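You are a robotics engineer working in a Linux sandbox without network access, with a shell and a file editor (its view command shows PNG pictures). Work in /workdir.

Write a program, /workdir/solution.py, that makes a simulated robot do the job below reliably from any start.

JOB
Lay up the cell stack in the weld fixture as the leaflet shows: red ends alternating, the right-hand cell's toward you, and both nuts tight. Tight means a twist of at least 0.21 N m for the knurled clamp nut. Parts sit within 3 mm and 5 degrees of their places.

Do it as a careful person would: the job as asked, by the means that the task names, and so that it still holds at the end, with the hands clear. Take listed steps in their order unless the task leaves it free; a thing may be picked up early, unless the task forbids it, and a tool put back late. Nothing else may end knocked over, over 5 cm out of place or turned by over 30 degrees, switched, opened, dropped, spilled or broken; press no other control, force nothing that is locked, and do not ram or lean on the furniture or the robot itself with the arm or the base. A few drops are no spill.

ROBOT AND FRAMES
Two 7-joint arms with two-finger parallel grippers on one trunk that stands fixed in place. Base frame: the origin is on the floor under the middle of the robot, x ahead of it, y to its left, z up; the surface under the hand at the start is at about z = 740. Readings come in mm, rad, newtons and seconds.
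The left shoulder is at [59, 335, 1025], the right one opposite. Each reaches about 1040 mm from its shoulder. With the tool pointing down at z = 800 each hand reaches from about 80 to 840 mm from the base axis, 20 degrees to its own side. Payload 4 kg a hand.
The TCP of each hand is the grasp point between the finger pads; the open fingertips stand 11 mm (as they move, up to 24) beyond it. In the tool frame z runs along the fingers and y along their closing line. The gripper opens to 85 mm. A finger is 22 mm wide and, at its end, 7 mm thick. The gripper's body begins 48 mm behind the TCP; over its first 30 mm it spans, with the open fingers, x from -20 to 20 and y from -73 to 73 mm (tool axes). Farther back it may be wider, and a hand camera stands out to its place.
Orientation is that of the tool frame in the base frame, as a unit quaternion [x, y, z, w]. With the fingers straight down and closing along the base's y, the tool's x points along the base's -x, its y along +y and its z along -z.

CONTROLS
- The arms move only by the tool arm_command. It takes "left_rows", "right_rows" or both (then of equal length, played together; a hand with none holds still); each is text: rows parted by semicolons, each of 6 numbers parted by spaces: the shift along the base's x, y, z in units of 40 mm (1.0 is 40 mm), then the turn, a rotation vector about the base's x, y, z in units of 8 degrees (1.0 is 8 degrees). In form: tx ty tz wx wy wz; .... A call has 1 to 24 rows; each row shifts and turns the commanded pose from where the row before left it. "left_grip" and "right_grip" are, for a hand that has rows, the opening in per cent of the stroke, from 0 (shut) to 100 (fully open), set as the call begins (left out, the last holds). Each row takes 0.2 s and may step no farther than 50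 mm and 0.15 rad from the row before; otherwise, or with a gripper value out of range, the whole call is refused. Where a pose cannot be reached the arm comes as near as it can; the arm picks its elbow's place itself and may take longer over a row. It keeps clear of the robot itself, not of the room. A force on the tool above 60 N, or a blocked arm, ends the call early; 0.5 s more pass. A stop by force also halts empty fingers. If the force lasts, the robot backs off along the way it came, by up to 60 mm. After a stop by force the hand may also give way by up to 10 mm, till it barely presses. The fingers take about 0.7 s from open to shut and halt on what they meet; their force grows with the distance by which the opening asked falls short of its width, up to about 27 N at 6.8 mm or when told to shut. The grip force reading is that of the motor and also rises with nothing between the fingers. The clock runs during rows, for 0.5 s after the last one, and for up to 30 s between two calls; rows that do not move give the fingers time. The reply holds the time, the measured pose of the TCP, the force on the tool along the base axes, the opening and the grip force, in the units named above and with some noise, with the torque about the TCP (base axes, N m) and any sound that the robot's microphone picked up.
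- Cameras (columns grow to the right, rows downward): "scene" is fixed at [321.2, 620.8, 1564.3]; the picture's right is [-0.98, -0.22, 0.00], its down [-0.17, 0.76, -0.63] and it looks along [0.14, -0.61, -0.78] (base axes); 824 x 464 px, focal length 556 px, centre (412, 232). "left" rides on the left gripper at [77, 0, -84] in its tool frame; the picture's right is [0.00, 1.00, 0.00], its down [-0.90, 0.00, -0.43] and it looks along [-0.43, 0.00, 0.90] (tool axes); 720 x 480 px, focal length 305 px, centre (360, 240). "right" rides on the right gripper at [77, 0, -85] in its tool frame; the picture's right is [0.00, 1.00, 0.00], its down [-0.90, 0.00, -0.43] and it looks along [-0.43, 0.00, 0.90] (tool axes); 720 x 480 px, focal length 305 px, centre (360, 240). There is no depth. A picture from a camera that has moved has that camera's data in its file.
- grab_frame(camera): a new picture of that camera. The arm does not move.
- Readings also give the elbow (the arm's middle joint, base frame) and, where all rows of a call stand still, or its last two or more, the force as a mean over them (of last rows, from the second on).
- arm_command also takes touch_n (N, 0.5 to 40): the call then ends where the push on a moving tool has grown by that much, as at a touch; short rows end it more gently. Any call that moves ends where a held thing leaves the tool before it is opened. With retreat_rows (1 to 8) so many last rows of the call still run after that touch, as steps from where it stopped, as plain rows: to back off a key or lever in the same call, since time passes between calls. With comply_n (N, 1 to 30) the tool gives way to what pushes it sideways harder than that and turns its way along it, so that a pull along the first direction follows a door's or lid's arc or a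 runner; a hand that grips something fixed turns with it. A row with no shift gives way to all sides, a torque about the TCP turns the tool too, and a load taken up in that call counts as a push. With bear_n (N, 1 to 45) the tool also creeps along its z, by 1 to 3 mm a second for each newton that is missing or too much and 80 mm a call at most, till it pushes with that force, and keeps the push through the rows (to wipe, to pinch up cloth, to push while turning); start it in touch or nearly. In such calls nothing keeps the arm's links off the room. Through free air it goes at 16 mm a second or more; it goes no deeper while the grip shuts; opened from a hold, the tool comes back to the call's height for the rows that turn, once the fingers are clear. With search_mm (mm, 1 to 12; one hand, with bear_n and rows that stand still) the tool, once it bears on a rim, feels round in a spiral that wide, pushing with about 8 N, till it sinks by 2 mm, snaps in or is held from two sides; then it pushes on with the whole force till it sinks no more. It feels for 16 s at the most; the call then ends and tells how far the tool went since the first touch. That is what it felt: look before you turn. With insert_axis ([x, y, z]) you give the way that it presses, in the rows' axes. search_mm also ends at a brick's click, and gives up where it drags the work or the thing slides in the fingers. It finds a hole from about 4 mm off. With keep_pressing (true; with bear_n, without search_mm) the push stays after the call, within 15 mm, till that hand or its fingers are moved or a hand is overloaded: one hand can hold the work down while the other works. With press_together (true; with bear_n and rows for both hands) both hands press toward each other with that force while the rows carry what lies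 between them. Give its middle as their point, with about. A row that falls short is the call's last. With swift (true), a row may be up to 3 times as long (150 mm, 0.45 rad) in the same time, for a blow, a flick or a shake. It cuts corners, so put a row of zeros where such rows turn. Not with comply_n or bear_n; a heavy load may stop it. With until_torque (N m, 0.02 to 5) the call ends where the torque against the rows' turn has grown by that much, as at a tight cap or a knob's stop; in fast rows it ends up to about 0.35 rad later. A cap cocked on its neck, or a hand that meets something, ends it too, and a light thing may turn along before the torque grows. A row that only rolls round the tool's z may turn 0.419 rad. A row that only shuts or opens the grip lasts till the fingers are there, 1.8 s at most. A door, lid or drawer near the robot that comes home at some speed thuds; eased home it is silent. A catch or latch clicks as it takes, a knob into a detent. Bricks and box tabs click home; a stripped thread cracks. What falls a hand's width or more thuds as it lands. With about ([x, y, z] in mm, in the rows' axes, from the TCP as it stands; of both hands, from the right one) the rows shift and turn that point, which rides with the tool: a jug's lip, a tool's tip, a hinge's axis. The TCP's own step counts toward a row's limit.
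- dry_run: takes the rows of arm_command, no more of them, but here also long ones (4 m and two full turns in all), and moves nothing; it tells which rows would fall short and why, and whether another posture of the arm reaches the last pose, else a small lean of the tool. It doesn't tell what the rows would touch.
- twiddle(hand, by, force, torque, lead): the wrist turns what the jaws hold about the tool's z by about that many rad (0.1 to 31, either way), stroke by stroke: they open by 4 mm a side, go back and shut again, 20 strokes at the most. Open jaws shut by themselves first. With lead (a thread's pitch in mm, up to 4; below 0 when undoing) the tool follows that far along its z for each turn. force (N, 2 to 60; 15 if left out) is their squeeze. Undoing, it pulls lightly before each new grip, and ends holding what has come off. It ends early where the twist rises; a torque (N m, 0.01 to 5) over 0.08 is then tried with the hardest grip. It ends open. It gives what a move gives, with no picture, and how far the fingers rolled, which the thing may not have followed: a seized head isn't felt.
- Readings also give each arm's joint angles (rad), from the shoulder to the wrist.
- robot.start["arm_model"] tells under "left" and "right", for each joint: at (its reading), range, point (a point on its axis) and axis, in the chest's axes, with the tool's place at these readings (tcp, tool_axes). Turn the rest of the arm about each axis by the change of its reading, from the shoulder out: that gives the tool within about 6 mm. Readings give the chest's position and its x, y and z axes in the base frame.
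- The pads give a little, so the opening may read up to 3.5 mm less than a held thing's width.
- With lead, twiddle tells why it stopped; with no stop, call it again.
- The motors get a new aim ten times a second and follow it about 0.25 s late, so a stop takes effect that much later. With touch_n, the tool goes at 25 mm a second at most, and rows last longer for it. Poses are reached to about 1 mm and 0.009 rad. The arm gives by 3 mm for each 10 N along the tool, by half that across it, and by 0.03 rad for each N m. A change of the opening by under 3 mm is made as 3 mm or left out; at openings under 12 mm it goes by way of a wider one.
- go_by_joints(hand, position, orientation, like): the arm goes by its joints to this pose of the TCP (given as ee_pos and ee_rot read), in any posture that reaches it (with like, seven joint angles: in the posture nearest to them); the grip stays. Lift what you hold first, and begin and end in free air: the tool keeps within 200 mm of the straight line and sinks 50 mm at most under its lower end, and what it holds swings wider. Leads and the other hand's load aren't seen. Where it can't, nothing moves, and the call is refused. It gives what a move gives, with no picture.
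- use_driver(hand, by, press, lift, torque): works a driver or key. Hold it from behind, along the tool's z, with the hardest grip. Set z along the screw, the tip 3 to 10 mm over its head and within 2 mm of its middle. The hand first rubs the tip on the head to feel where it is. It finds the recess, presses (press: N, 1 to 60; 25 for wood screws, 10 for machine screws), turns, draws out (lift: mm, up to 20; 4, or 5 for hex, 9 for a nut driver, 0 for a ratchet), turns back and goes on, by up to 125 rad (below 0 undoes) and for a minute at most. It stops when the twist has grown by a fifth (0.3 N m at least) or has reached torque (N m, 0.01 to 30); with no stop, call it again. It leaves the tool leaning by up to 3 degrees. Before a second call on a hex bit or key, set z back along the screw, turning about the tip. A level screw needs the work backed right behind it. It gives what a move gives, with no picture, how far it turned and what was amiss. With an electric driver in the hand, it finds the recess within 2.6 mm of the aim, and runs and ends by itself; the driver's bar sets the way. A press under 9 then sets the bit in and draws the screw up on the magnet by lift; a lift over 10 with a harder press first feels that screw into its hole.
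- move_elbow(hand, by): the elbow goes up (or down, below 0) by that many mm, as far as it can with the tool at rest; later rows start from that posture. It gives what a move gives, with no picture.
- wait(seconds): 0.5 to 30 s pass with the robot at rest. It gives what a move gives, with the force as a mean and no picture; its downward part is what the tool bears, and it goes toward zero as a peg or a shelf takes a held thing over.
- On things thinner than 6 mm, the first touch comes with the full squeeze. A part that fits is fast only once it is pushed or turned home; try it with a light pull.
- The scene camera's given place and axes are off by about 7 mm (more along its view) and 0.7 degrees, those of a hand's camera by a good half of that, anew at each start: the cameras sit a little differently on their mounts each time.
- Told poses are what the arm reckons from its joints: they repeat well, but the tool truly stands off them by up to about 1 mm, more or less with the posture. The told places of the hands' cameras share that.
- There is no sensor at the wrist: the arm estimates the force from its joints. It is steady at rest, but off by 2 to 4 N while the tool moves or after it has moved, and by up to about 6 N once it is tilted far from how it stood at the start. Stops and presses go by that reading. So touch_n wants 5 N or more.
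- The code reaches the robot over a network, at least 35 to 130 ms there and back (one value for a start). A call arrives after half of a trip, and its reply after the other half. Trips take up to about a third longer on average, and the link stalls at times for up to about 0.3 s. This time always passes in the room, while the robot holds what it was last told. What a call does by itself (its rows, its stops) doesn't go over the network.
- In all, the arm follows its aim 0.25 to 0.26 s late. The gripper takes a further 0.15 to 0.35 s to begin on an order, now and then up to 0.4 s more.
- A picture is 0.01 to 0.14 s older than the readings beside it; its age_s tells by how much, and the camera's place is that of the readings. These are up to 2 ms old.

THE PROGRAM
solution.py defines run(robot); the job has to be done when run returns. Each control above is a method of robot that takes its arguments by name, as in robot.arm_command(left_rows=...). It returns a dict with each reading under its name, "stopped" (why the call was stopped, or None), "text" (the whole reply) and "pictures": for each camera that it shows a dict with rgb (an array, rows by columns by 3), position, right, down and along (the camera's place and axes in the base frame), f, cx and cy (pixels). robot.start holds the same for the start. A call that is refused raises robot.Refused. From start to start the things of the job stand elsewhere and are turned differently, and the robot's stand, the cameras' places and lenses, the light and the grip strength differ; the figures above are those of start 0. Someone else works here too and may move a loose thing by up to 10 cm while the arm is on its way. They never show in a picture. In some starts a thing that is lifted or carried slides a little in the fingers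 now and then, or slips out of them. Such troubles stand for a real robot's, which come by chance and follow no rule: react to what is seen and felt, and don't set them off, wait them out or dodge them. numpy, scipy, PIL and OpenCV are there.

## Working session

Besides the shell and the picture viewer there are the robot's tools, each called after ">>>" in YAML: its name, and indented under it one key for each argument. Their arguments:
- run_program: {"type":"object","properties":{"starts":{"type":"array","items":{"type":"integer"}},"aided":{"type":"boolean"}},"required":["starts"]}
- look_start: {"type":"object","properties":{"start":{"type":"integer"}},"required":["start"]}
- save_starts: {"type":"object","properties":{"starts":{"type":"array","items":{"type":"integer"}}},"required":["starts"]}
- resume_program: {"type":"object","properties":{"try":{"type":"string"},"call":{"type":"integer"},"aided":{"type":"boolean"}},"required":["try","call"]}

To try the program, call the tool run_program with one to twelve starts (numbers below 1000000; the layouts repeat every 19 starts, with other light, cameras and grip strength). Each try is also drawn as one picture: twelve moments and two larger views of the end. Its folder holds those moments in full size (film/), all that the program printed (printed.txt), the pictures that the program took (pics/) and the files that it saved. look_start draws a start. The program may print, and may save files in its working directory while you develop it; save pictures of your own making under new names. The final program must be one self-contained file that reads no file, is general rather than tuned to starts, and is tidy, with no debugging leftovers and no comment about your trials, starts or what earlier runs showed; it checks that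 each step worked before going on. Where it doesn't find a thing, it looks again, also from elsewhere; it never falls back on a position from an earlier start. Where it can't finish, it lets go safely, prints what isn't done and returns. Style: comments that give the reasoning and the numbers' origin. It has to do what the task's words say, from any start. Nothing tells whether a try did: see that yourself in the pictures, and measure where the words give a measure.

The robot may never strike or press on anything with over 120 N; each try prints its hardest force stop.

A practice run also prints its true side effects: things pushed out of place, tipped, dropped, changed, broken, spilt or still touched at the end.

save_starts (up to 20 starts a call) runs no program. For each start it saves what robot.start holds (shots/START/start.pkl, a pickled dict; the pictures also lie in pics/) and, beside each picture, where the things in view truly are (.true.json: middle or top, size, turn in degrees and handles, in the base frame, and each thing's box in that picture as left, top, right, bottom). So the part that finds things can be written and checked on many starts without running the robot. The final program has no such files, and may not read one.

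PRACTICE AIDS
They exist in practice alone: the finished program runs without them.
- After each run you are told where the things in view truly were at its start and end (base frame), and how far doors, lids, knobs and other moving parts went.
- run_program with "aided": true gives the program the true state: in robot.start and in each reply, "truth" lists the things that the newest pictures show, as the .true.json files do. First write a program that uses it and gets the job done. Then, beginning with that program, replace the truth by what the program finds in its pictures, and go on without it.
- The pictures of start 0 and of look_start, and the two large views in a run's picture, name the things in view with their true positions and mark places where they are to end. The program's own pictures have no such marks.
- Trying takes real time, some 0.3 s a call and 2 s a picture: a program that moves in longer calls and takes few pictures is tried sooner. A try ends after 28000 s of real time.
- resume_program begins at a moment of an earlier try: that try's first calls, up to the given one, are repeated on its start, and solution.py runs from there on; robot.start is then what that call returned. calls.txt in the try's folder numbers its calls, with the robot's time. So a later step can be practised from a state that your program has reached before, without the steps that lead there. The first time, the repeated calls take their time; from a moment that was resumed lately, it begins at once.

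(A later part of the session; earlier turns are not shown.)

>>> run_program:
  starts: [327,329,330,331,334,335]
  aided: false

```text
start 327: the program ran to its end; ended at 1358 s after 669 calls; force stops 0; side effects: none; picture: runs/054_start327/film.png
truly, at the start (base frame, mm): prismatic cell middle [648.0, 380.0, 787.0], turned -139.0 degrees; prismatic cell middle [682.0, 184.0, 793.0], turned -90.0 degrees; prismatic cell middle [682.0, 126.0, 793.0], turned -90.0 degrees; prismatic cell middle [682.0, 68.0, 793.0], turned -90.0 degrees; pressure plate middle [692.0, -295.0, 788.0], turned -90.0 degrees; pressure plate middle [692.0, -455.0, 788.0], turned -90.0 degrees; insulating separator middle [692.0, -333.0, 786.0], turned -90.0 degrees; insulating separator middle [692.0, -376.0, 786.0], turned -90.0 degrees; insulating separator middle [692.0, -413.0, 786.0], turned -90.0 degrees; busbar carrier middle [502.0, -409.0, 753.0], turned -85.0 degrees; bridge busbar middle [547.0, 159.0, 750.0], turned -145.0 degrees; bridge busbar middle [524.0, 54.0, 750.0], turned -173.0 degrees; bridge busbar middle [455.0, 164.0, 750.0], turned 122.0 degrees; black pole lug middle [504.0, -24.0, 751.0], turned 51.0 degrees; red pole lug middle [441.0, -48.0, 751.0], turned -123.0 degrees; knurled clamp nut middle [472.0, -123.0, 748.0], turned 51.0 degrees
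truly, at the end (base frame, mm): prismatic cell middle [647.0, -99.0, 801.0], turned 90.0 degrees; prismatic cell middle [646.0, -160.0, 801.0], turned 90.0 degrees; prismatic cell middle [646.0, -68.0, 801.0], turned -90.0 degrees; prismatic cell middle [648.0, -129.0, 801.0], turned -90.0 degrees; pressure plate middle [646.0, -51.0, 796.0], turned -90.0 degrees; pressure plate middle [646.0, -178.0, 796.0], turned -90.0 degrees; insulating separator middle [647.0, -114.0, 794.0], turned -90.0 degrees; insulating separator middle [647.0, -84.0, 794.0], turned -90.0 degrees; insulating separator middle [647.0, -145.0, 794.0], turned -90.0 degrees; busbar carrier middle [646.0, -115.0, 858.0], turned -90.0 degrees; bridge busbar middle [592.0, -114.0, 859.0], turned -90.0 degrees; bridge busbar middle [702.0, -84.0, 859.0], turned -90.0 degrees; bridge busbar middle [702.0, -144.0, 859.0], turned 90.0 degrees; black pole lug middle [592.0, -69.0, 860.0], turned 91.0 degrees; red pole lug middle [592.0, -160.0, 860.0], turned -90.0 degrees; knurled clamp nut middle [647.0, -211.0, 862.0], turned 8.0 degrees
The stack is laid up and both nuts are tight.

start 329: the program ran to its end; ended at 1345 s after 615 calls; force stops 0; side effects: none; picture: runs/054_start329/film.png
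truly, at the start (base frame, mm): prismatic cell middle [632.0, 242.0, 793.0], turned -90.0 degrees; prismatic cell middle [632.0, 184.0, 793.0], turned -90.0 degrees; prismatic cell middle [632.0, 126.0, 793.0], turned -90.0 degrees; prismatic cell middle [632.0, 68.0, 793.0], turned -90.0 degrees; pressure plate middle [642.0, -295.0, 788.0], turned -90.0 degrees; pressure plate middle [642.0, -455.0, 788.0], turned -90.0 degrees; insulating separator middle [642.0, -334.0, 786.0], turned -90.0 degrees; insulating separator middle [642.0, -376.0, 786.0], turned -90.0 degrees; insulating separator middle [642.0, -414.0, 786.0], turned -90.0 degrees; busbar carrier middle [453.0, -431.0, 753.0], turned -85.0 degrees; bridge busbar middle [516.0, 317.0, 750.0], turned 21.0 degrees; bridge busbar middle [415.0, 47.0, 750.0], turned 80.0 degrees; bridge busbar middle [425.0, 140.0, 750.0], turned 54.0 degrees; black pole lug middle [489.0, 76.0, 751.0], turned -57.0 degrees; red pole lug middle [406.0, -56.0, 751.0], turned -80.0 degrees; knurled clamp nut middle [376.0, -131.0, 748.0], turned 74.0 degrees
truly, at the end (base frame, mm): prismatic cell middle [596.0, -70.0, 801.0], turned -90.0 degrees; prismatic cell middle [596.0, -130.0, 801.0], turned -90.0 degrees; prismatic cell middle [598.0, -161.0, 801.0], turned 90.0 degrees; prismatic cell middle [598.0, -100.0, 801.0], turned 90.0 degrees; pressure plate middle [597.0, -51.0, 796.0], turned -90.0 degrees; pressure plate middle [597.0, -178.0, 796.0], turned -90.0 degrees; insulating separator middle [597.0, -115.0, 794.0], turned -90.0 degrees; insulating separator middle [597.0, -85.0, 794.0], turned -90.0 degrees; insulating separator middle [598.0, -145.0, 794.0], turned -90.0 degrees; busbar carrier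 middle [597.0, -114.0, 858.0], turned -90.0 degrees; bridge busbar middle [541.0, -115.0, 859.0], turned 90.0 degrees; bridge busbar middle [653.0, -83.0, 859.0], turned 90.0 degrees; bridge busbar middle [653.0, -144.0, 859.0], turned 90.0 degrees; black pole lug middle [543.0, -69.0, 860.0], turned -89.0 degrees; red pole lug middle [541.0, -159.0, 860.0], turned -89.0 degrees; knurled clamp nut middle [597.0, -19.0, 862.0], turned -26.0 degrees
Trouble: the busbar carrier slipped out of the fingers
Trouble: the bridge busbar is no longer where it was
Trouble: the bridge busbar slipped out of the fingers
The stack is laid up and both nuts are tight.

start 330: the program ran to its end; ended at 1686 s after 763 calls; force stops 0; side effects: none; picture: runs/054_start330/film.png
truly, at the start (base frame, mm): prismatic cell middle [780.0, 345.0, 787.0], turned 3.0 degrees; prismatic cell middle [682.0, 234.0, 793.0], turned -90.0 degrees; prismatic cell middle [682.0, 176.0, 793.0], turned -90.0 degrees; prismatic cell middle [682.0, 118.0, 793.0], turned -90.0 degrees; pressure plate middle [692.0, -245.0, 788.0], turned -90.0 degrees; pressure plate middle [692.0, -405.0, 788.0], turned -90.0 degrees; insulating separator middle [692.0, -283.0, 786.0], turned -90.0 degrees; insulating separator middle [692.0, -326.0, 786.0], turned -90.0 degrees; insulating separator middle [692.0, -363.0, 786.0], turned -90.0 degrees; busbar carrier middle [498.0, -336.0, 753.0], turned -87.0 degrees; bridge busbar middle [680.0, 390.0, 750.0], turned -103.0 degrees; bridge busbar middle [447.0, 222.0, 750.0], turned -158.0 degrees; bridge busbar middle [420.0, 48.0, 750.0], turned -71.0 degrees; black pole lug middle [498.0, 296.0, 751.0], turned -75.0 degrees;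 red pole lug middle [501.0, 121.0, 751.0], turned 79.0 degrees; knurled clamp nut middle [521.0, -4.0, 748.0], turned 167.0 degrees
truly, at the end (base frame, mm): prismatic cell middle [646.0, -19.0, 801.0], turned -90.0 degrees; prismatic cell middle [648.0, -50.0, 801.0], turned 90.0 degrees; prismatic cell middle [647.0, -110.0, 801.0], turned 90.0 degrees; prismatic cell middle [648.0, -80.0, 801.0], turned -90.0 degrees; pressure plate middle [647.0, -1.0, 796.0], turned -90.0 degrees; pressure plate middle [648.0, -128.0, 796.0], turned -90.0 degrees; insulating separator middle [647.0, -65.0, 794.0], turned -90.0 degrees; insulating separator middle [648.0, -96.0, 794.0], turned -90.0 degrees; insulating separator middle [648.0, -34.0, 794.0], turned -90.0 degrees; busbar carrier middle [648.0, -66.0, 858.0], turned -90.0 degrees; bridge busbar middle [593.0, -65.0, 859.0], turned -90.0 degrees; bridge busbar middle [703.0, -96.0, 859.0], turned 90.0 degrees; bridge busbar middle [703.0, -35.0, 859.0], turned -90.0 degrees; black pole lug middle [592.0, -20.0, 860.0], turned -90.0 degrees; red pole lug middle [593.0, -111.0, 860.0], turned 88.0 degrees; knurled clamp nut middle [647.0, -161.0, 862.0], turned 165.0 degrees
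Trouble: the separator slipped out of the fingers
Trouble: the pressure plate slipped out of the fingers
Trouble: the cell slipped out of the fingers
The stack is laid up and both nuts are tight.

start 331: the program ran to its end; ended at 1351 s after 635 calls; force stops 0; side effects: none; picture: runs/054_start331/film.png
truly, at the start (base frame, mm): prismatic cell middle [877.0, 253.0, 787.0], turned 88.0 degrees; prismatic cell middle [682.0, 234.0, 793.0], turned -90.0 degrees; prismatic cell middle [682.0, 176.0, 793.0], turned -90.0 degrees; prismatic cell middle [682.0, 118.0, 793.0], turned -90.0 degrees; pressure plate middle [692.0, -245.0, 788.0], turned -90.0 degrees; pressure plate middle [692.0, -405.0, 788.0], turned -90.0 degrees; insulating separator middle [692.0, -283.0, 786.0], turned -90.0 degrees; insulating separator middle [692.0, -326.0, 786.0], turned -90.0 degrees; insulating separator middle [692.0, -363.0, 786.0], turned -90.0 degrees; busbar carrier middle [501.0, -356.0, 753.0], turned 87.0 degrees; bridge busbar middle [486.0, 121.0, 750.0], turned 39.0 degrees; bridge busbar middle [768.0, 57.0, 750.0], turned -110.0 degrees; bridge busbar middle [489.0, -81.0, 750.0], turned -24.0 degrees; black pole lug middle [546.0, 97.0, 751.0], turned 38.0 degrees; red pole lug middle [427.0, 181.0, 751.0], turned -84.0 degrees; knurled clamp nut middle [476.0, 48.0, 748.0], turned -4.0 degrees
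truly, at the end (base frame, mm): prismatic cell middle [646.0, -19.0, 801.0], turned -90.0 degrees; prismatic cell middle [646.0, -50.0, 801.0], turned 90.0 degrees; prismatic cell middle [648.0, -111.0, 801.0], turned 90.0 degrees; prismatic cell middle [647.0, -80.0, 801.0], turned -90.0 degrees; pressure plate middle [648.0, -2.0, 796.0], turned -90.0 degrees; pressure plate middle [648.0, -128.0, 796.0], turned -90.0 degrees; insulating separator middle [647.0, -65.0, 794.0], turned -90.0 degrees; insulating separator middle [648.0, -35.0, 794.0], turned -90.0 degrees; insulating separator middle [647.0, -95.0, 794.0], turned -90.0 degrees; busbar carrier middle [647.0, -64.0, 858.0], turned -90.0 degrees; bridge busbar middle [703.0, -95.0, 859.0], turned 90.0 degrees; bridge busbar middle [703.0, -34.0, 859.0], turned 90.0 degrees; bridge busbar middle [593.0, -64.0, 859.0], turned -90.0 degrees; black pole lug middle [593.0, -19.0, 860.0], turned 89.0 degrees; red pole lug middle [593.0, -109.0, 860.0], turned -90.0 degrees; knurled clamp nut middle [647.0, 31.0, 862.0], turned -106.0 degrees
The stack is laid up and both nuts are tight.

start 334: the program ran to its end; ended at 1434 s after 650 calls; force stops 0; side effects: none; picture: runs/054_start334/film.png
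truly, at the start (base frame, mm): prismatic cell middle [682.0, 342.0, 793.0], turned -90.0 degrees; prismatic cell middle [682.0, 284.0, 793.0], turned -90.0 degrees; prismatic cell middle [682.0, 226.0, 793.0], turned -90.0 degrees; prismatic cell middle [682.0, 168.0, 793.0], turned -90.0 degrees; pressure plate middle [692.0, -195.0, 788.0], turned -90.0 degrees; pressure plate middle [692.0, -355.0, 788.0], turned -90.0 degrees; insulating separator middle [692.0, -234.0, 786.0], turned -90.0 degrees; insulating separator middle [692.0, -276.0, 786.0], turned -90.0 degrees; insulating separator middle [692.0, -314.0, 786.0], turned -90.0 degrees; busbar carrier middle [513.0, -312.0, 753.0], turned 91.0 degrees; bridge busbar middle [455.0, 408.0, 750.0], turned 163.0 degrees; bridge busbar middle [488.0, 111.0, 750.0], turned 165.0 degrees; bridge busbar middle [520.0, 459.0, 750.0], turned 75.0 degrees; black pole lug middle [567.0, 157.0, 751.0], turned 94.0 degrees; red pole lug middle [478.0, 199.0, 751.0], turned -55.0 degrees; knurled clamp nut middle [477.0, -32.0, 748.0], turned 78.0 degrees
truly, at the end (base frame, mm): prismatic cell middle [648.0, 30.0, 801.0], turned -90.0 degrees; prismatic cell middle [648.0, -61.0, 801.0], turned 90.0 degrees; prismatic cell middle [646.0, 0.0, 801.0], turned 90.0 degrees; prismatic cell middle [648.0, -31.0, 801.0], turned -90.0 degrees; pressure plate middle [647.0, 49.0, 796.0], turned -90.0 degrees; pressure plate middle [646.0, -79.0, 796.0], turned -90.0 degrees; insulating separator middle [647.0, -15.0, 794.0], turned -90.0 degrees; insulating separator middle [647.0, -46.0, 794.0], turned -90.0 degrees; insulating separator middle [646.0, 15.0, 794.0], turned -90.0 degrees; busbar carrier middle [647.0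, -14.0, 858.0], turned -90.0 degrees; bridge busbar middle [593.0, -14.0, 859.0], turned 90.0 degrees; bridge busbar middle [703.0, 16.0, 859.0], turned 90.0 degrees; bridge busbar middle [703.0, -45.0, 859.0], turned 90.0 degrees; black pole lug middle [592.0, 31.0, 860.0], turned 91.0 degrees; red pole lug middle [592.0, -59.0, 860.0], turned -90.0 degrees; knurled clamp nut middle [647.0, 81.0, 862.0], turned -21.0 degrees
The stack is laid up and both nuts are tight.

start 335: the program ran to its end; ended at 1301 s after 588 calls; force stops 0; side effects: none; picture: runs/054_start335/film.png
truly, at the start (base frame, mm): prismatic cell middle [688.0, 413.0, 787.0], turned 60.0 degrees; prismatic cell middle [582.0, 284.0, 793.0], turned -90.0 degrees; prismatic cell middle [582.0, 226.0, 793.0], turned -90.0 degrees; prismatic cell middle [582.0, 168.0, 793.0], turned -90.0 degrees; pressure plate middle [592.0, -195.0, 788.0], turned -90.0 degrees; pressure plate middle [592.0, -355.0, 788.0], turned -90.0 degrees; insulating separator middle [592.0, -234.0, 786.0], turned -90.0 degrees; insulating separator middle [592.0, -276.0, 786.0], turned -90.0 degrees; insulating separator middle [592.0, -314.0, 786.0], turned -90.0 degrees; busbar carrier middle [409.0, -266.0, 753.0], turned -86.0 degrees; bridge busbar middle [353.0, 328.0, 750.0], turned 111.0 degrees; bridge busbar middle [431.0, 313.0, 750.0], turned 14.0 degrees; bridge busbar middle [491.0, 472.0, 750.0], turned -93.0 degrees; black pole lug middle [372.0, 228.0, 751.0], turned -65.0 degrees; red pole lug middle [472.0, 210.0, 751.0], turned 58.0 degrees; knurled clamp nut middle [361.0, 15.0, 748.0], turned 161.0 degrees
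truly, at the end (base frame, mm): prismatic cell middle [548.0, 30.0, 801.0], turned -90.0 degrees; prismatic cell middle [547.0, -30.0, 801.0], turned -90.0 degrees; prismatic cell middle [547.0, -60.0, 801.0], turned 90.0 degrees; prismatic cell middle [548.0, 0.0, 801.0], turned 90.0 degrees; pressure plate middle [546.0, 49.0, 796.0], turned -90.0 degrees; pressure plate middle [546.0, -78.0, 796.0], turned -90.0 degrees; insulating separator middle [547.0, -15.0, 794.0], turned -90.0 degrees; insulating separator middle [547.0, 15.0, 794.0], turned -90.0 degrees; insulating separator middle [547.0, -45.0, 794.0], turned -90.0 degrees; busbar carrier middle [547.0, -14.0, 858.0], turned -90.0 degrees; bridge busbar middle [603.0, -45.0, 859.0], turned 90.0 degrees; bridge busbar middle [602.0, 15.0, 859.0], turned 89.0 degrees; bridge busbar middle [493.0, -15.0, 859.0], turned -90.0 degrees; black pole lug middle [493.0, 32.0, 860.0], turned -91.0 degrees; red pole lug middle [493.0, -60.0, 860.0], turned 88.0 degrees; knurled clamp nut middle [547.0, 81.0, 862.0], turned 63.0 degrees
The stack is laid up and both nuts are tight.
```

```bash
cd /workdir/dev; python3 chk.py 054_start327,647,-115 054_start329,597,-115 054_start330,647,-65 054_start331,647,-65 054_start334,647,-15 054_start335,547,-15; cp /workdir/v/m.png /workdir/v/m054.png
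```

```text
(no output)
```

View /workdir/v/m054.png

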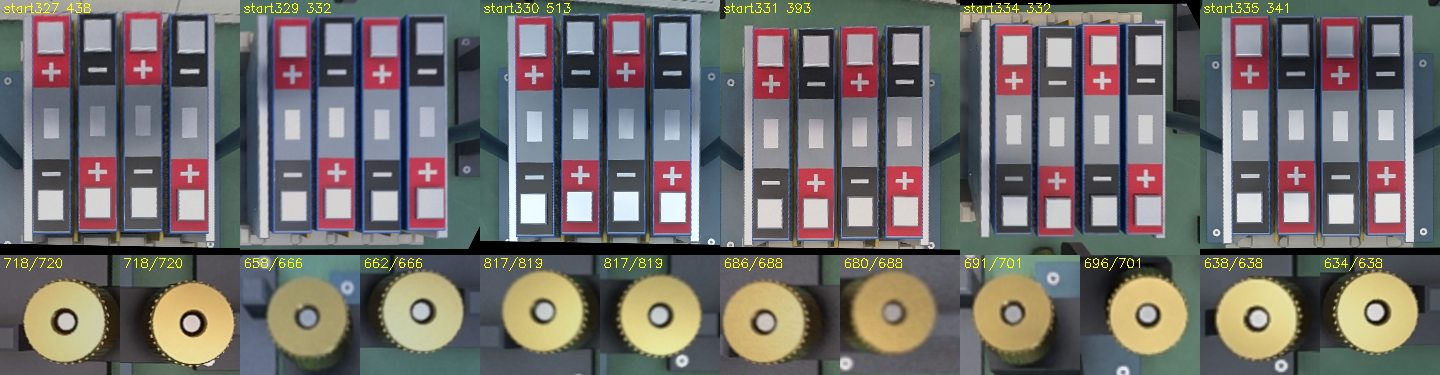

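>>> run_program:
  starts: [336,337,344,351]
  aided: false

```text
start 336: the program ran to its end; ended at 1414 s after 628 calls; force stops 0; side effects: none; picture: runs/055_start336/film.png
truly, at the start (base frame, mm): prismatic cell middle [802.0, 251.0, 787.0], turned -119.0 degrees; prismatic cell middle [632.0, 234.0, 793.0], turned -90.0 degrees; prismatic cell middle [632.0, 176.0, 793.0], turned -90.0 degrees; prismatic cell middle [632.0, 118.0, 793.0], turned -90.0 degrees; pressure plate middle [642.0, -245.0, 788.0], turned -90.0 degrees; pressure plate middle [642.0, -405.0, 788.0], turned -90.0 degrees; insulating separator middle [642.0, -284.0, 786.0], turned -90.0 degrees; insulating separator middle [642.0, -326.0, 786.0], turned -90.0 degrees; insulating separator middle [642.0, -364.0, 786.0], turned -90.0 degrees; busbar carrier middle [412.0, -383.0, 753.0], turned 100.0 degrees; bridge busbar middle [458.0, 385.0, 750.0], turned -148.0 degrees; bridge busbar middle [490.0, 245.0, 750.0], turned 57.0 degrees; bridge busbar middle [383.0, -149.0, 750.0], turned 154.0 degrees; black pole lug middle [735.0, 22.0, 751.0], turned 18.0 degrees; red pole lug middle [441.0, -232.0, 751.0], turned 6.0 degrees; knurled clamp nut middle [401.0, 6.0, 748.0], turned -179.0 degrees
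truly, at the end (base frame, mm): prismatic cell middle [598.0, -19.0, 801.0], turned -90.0 degrees; prismatic cell middle [596.0, -80.0, 801.0], turned -90.0 degrees; prismatic cell middle [597.0, -49.0, 801.0], turned 90.0 degrees; prismatic cell middle [597.0, -110.0, 801.0], turned 90.0 degrees; pressure plate middle [597.0, -1.0, 796.0], turned -90.0 degrees; pressure plate middle [597.0, -128.0, 796.0], turned -90.0 degrees; insulating separator middle [598.0, -65.0, 794.0], turned -90.0 degrees; insulating separator middle [597.0, -34.0, 794.0], turned 90.0 degrees; insulating separator middle [597.0, -95.0, 794.0], turned -90.0 degrees; busbar carrier middle [596.0, -64.0, 858.0], turned -90.0 degrees; bridge busbar middle [541.0, -65.0, 859.0], turned -90.0 degrees; bridge busbar middle [652.0, -95.0, 859.0], turned 90.0 degrees; bridge busbar middle [652.0, -34.0, 859.0], turned 90.0 degrees; black pole lug middle [542.0, -19.0, 860.0], turned 88.0 degrees; red pole lug middle [542.0, -110.0, 860.0], turned 89.0 degrees; knurled clamp nut middle [597.0, 31.0, 862.0], turned 81.0 degrees
Trouble: the cell slipped out of the fingers
The stack is laid up and both nuts are tight.

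start 337: the program ran to its end; ended at 1438 s after 680 calls; force stops 0; side effects: none; picture: runs/055_start337/film.png
truly, at the start (base frame, mm): prismatic cell middle [394.0, 267.0, 787.0], turned -91.0 degrees; prismatic cell middle [582.0, 234.0, 793.0], turned -90.0 degrees; prismatic cell middle [582.0, 176.0, 793.0], turned -90.0 degrees; prismatic cell middle [582.0, 118.0, 793.0], turned -90.0 degrees; pressure plate middle [592.0, -245.0, 788.0], turned -90.0 degrees; pressure plate middle [592.0, -405.0, 788.0], turned -90.0 degrees; insulating separator middle [592.0, -284.0, 786.0], turned -90.0 degrees; insulating separator middle [592.0, -326.0, 786.0], turned -90.0 degrees; insulating separator middle [592.0, -364.0, 786.0], turned -90.0 degrees; busbar carrier middle [416.0, -391.0, 753.0], turned -91.0 degrees; bridge busbar middle [348.0, 70.0, 750.0], turned -126.0 degrees; bridge busbar middle [702.0, 383.0, 750.0], turned 176.0 degrees; bridge busbar middle [419.0, 119.0, 750.0], turned 35.0 degrees; black pole lug middle [424.0, 215.0, 751.0], turned -22.0 degrees; red pole lug middle [404.0, -9.0, 751.0], turned -177.0 degrees; knurled clamp nut middle [381.0, -84.0, 748.0], turned 112.0 degrees
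truly, at the end (base frame, mm): prismatic cell middle [546.0, -20.0, 801.0], turned -90.0 degrees; prismatic cell middle [547.0, -79.0, 801.0], turned -90.0 degrees; prismatic cell middle [547.0, -110.0, 801.0], turned 90.0 degrees; prismatic cell middle [547.0, -50.0, 801.0], turned 90.0 degrees; pressure plate middle [547.0, -1.0, 796.0], turned -90.0 degrees; pressure plate middle [547.0, -128.0, 796.0], turned -90.0 degrees; insulating separator middle [547.0, -64.0, 794.0], turned -90.0 degrees; insulating separator middle [548.0, -35.0, 794.0], turned -90.0 degrees; insulating separator middle [548.0, -95.0, 794.0], turned -90.0 degrees; busbar carrier middle [547.0, -64.0, 858.0], turned -90.0 degrees; bridge busbar middle [602.0, -95.0, 859.0], turned -90.0 degrees; bridge busbar middle [492.0, -64.0, 859.0], turned 90.0 degrees; bridge busbar middle [602.0, -34.0, 859.0], turned 90.0 degrees; black pole lug middle [492.0, -18.0, 860.0], turned -88.0 degrees; red pole lug middle [492.0, -110.0, 860.0], turned 92.0 degrees; knurled clamp nut middle [547.0, -161.0, 862.0], turned 16.0 degrees
Trouble: the busbar carrier slipped out of the fingers
The stack is laid up and both nuts are tight.

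start 344: the program ran to its end; ended at 1508 s after 728 calls; force stops 0; side effects: none; picture: runs/055_start344/film.png
truly, at the start (base frame, mm): prismatic cell middle [600.0, 392.0, 787.0], turned -77.0 degrees; prismatic cell middle [682.0, 234.0, 793.0], turned -90.0 degrees; prismatic cell middle [682.0, 176.0, 793.0], turned -90.0 degrees; prismatic cell middle [667.0, 74.0, 787.0], turned -90.0 degrees; pressure plate middle [692.0, -245.0, 788.0], turned -90.0 degrees; pressure plate middle [692.0, -405.0, 788.0], turned -90.0 degrees; insulating separator middle [692.0, -284.0, 786.0], turned -90.0 degrees; insulating separator middle [692.0, -326.0, 786.0], turned -90.0 degrees; insulating separator middle [692.0, -364.0, 786.0], turned -90.0 degrees; busbar carrier middle [495.0, -438.0, 753.0], turned -102.0 degrees; bridge busbar middle [524.0, 96.0, 750.0], turned -120.0 degrees; bridge busbar middle [466.0, 41.0, 750.0], turned 85.0 degrees; bridge busbar middle [786.0, -97.0, 750.0], turned 145.0 degrees; black pole lug middle [497.0, 201.0, 751.0], turned -24.0 degrees; red pole lug middle [455.0, 125.0, 751.0], turned -40.0 degrees; knurled clamp nut middle [515.0, -36.0, 748.0], turned -140.0 degrees
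truly, at the end (base frame, mm): prismatic cell middle [647.0, -50.0, 801.0], turned 90.0 degrees; prismatic cell middle [647.0, -80.0, 801.0], turned -90.0 degrees; prismatic cell middle [647.0, -111.0, 801.0], turned 90.0 degrees; prismatic cell middle [646.0, -19.0, 801.0], turned -90.0 degrees; pressure plate middle [647.0, -1.0, 796.0], turned -90.0 degrees; pressure plate middle [648.0, -129.0, 796.0], turned -90.0 degrees; insulating separator middle [648.0, -65.0, 794.0], turned -90.0 degrees; insulating separator middle [647.0, -95.0, 794.0], turned -90.0 degrees; insulating separator middle [647.0, -35.0, 794.0], turned -90.0 degrees; busbar carrier middle [647.0, -66.0, 858.0], turned -90.0 degrees; bridge busbar middle [702.0, -96.0, 859.0], turned -90.0 degrees; bridge busbar middle [702.0, -36.0, 859.0], turned 90.0 degrees; bridge busbar middle [593.0, -65.0, 859.0], turned -91.0 degrees; black pole lug middle [592.0, -19.0, 860.0], turned -89.0 degrees; red pole lug middle [592.0, -111.0, 860.0], turned -88.0 degrees; knurled clamp nut middle [647.0, -161.0, 862.0], turned 34.0 degrees
The stack is laid up and both nuts are tight.

start 351: the program ran to its end; ended at 1570 s after 665 calls; force stops 0; side effects: none; picture: runs/055_start351/film.png
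truly, at the start (base frame, mm): prismatic cell middle [664.0, 457.0, 753.0], turned 122.0 degrees; prismatic cell middle [632.0, 284.0, 793.0], turned -90.0 degrees; prismatic cell middle [632.0, 226.0, 793.0], turned -90.0 degrees; prismatic cell middle [675.0, 118.0, 787.0], turned -90.0 degrees; pressure plate middle [642.0, -195.0, 788.0], turned -90.0 degrees; pressure plate middle [642.0, -355.0, 788.0], turned -90.0 degrees; insulating separator middle [642.0, -234.0, 786.0], turned -90.0 degrees; insulating separator middle [642.0, -276.0, 786.0], turned -90.0 degrees; insulating separator middle [642.0, -314.0, 786.0], turned -90.0 degrees; busbar carrier middle [461.0, -317.0, 753.0], turned -93.0 degrees; bridge busbar middle [426.0, 340.0, 750.0], turned -16.0 degrees; bridge busbar middle [420.0, 119.0, 750.0], turned 86.0 degrees; bridge busbar middle [396.0, 4.0, 750.0], turned 94.0 degrees; black pole lug middle [438.0, 214.0, 751.0], turned 68.0 degrees; red pole lug middle [424.0, -150.0, 751.0], turned 91.0 degrees; knurled clamp nut middle [483.0, -58.0, 748.0], turned 60.0 degrees
truly, at the end (base frame, mm): prismatic cell middle [598.0, 31.0, 801.0], turned -90.0 degrees; prismatic cell middle [597.0, -60.0, 801.0], turned 90.0 degrees; prismatic cell middle [598.0, 0.0, 801.0], turned 90.0 degrees; prismatic cell middle [598.0, -30.0, 801.0], turned -90.0 degrees; pressure plate middle [597.0, 49.0, 796.0], turned -90.0 degrees; pressure plate middle [597.0, -78.0, 796.0], turned -90.0 degrees; insulating separator middle [598.0, -15.0, 794.0], turned -90.0 degrees; insulating separator middle [597.0, -45.0, 794.0], turned -90.0 degrees; insulating separator middle [597.0, 16.0, 794.0], turned -90.0 degrees; busbar carrier middle [597.0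, -14.0, 858.0], turned -90.0 degrees; bridge busbar middle [543.0, -14.0, 859.0], turned -91.0 degrees; bridge busbar middle [653.0, 15.0, 859.0], turned 89.0 degrees; bridge busbar middle [652.0, -45.0, 859.0], turned 90.0 degrees; black pole lug middle [543.0, 32.0, 860.0], turned 91.0 degrees; red pole lug middle [543.0, -59.0, 860.0], turned 90.0 degrees; knurled clamp nut middle [597.0, -111.0, 862.0], turned 56.0 degrees
Trouble: the cell had to be pushed from where it lay
The stack is laid up and both nuts are tight.
```

```bash
cd /workdir/dev; python3 chk.py 055_start336,597,-65 055_start337,547,-65 055_start344,647,-65 055_start351,597,-15; for r in 054_start327 055_start351; do cmp ../solution.py ../runs/$r/solution.py && echo same; done; cat ../runs/05[45]_*/printed.txt | sort | uniq -c
```

```text
same
same
     10 The stack is laid up and both nuts are tight.
      1 Trouble: the bridge busbar is no longer where it was
      1 Trouble: the bridge busbar slipped out of the fingers
      2 Trouble: the busbar carrier slipped out of the fingers
      1 Trouble: the cell had to be pushed from where it lay
      2 Trouble: the cell slipped out of the fingers
      1 Trouble: the pressure plate slipped out of the fingers
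      1 Trouble: the separator slipped out of the fingers
```

View /workdir/v/m.png

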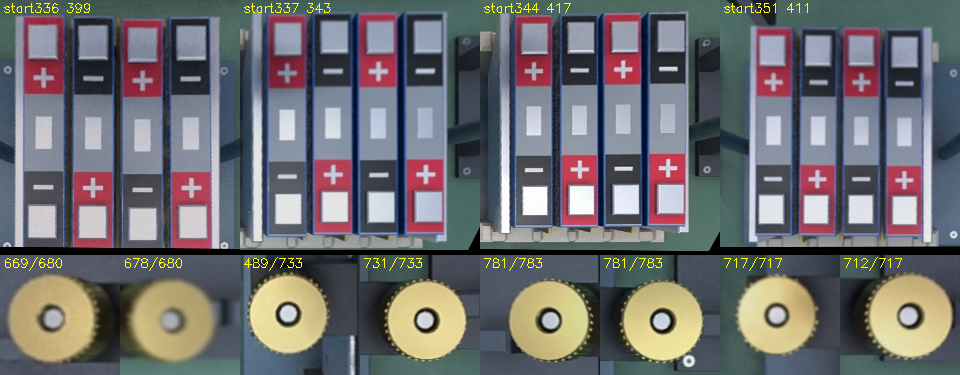

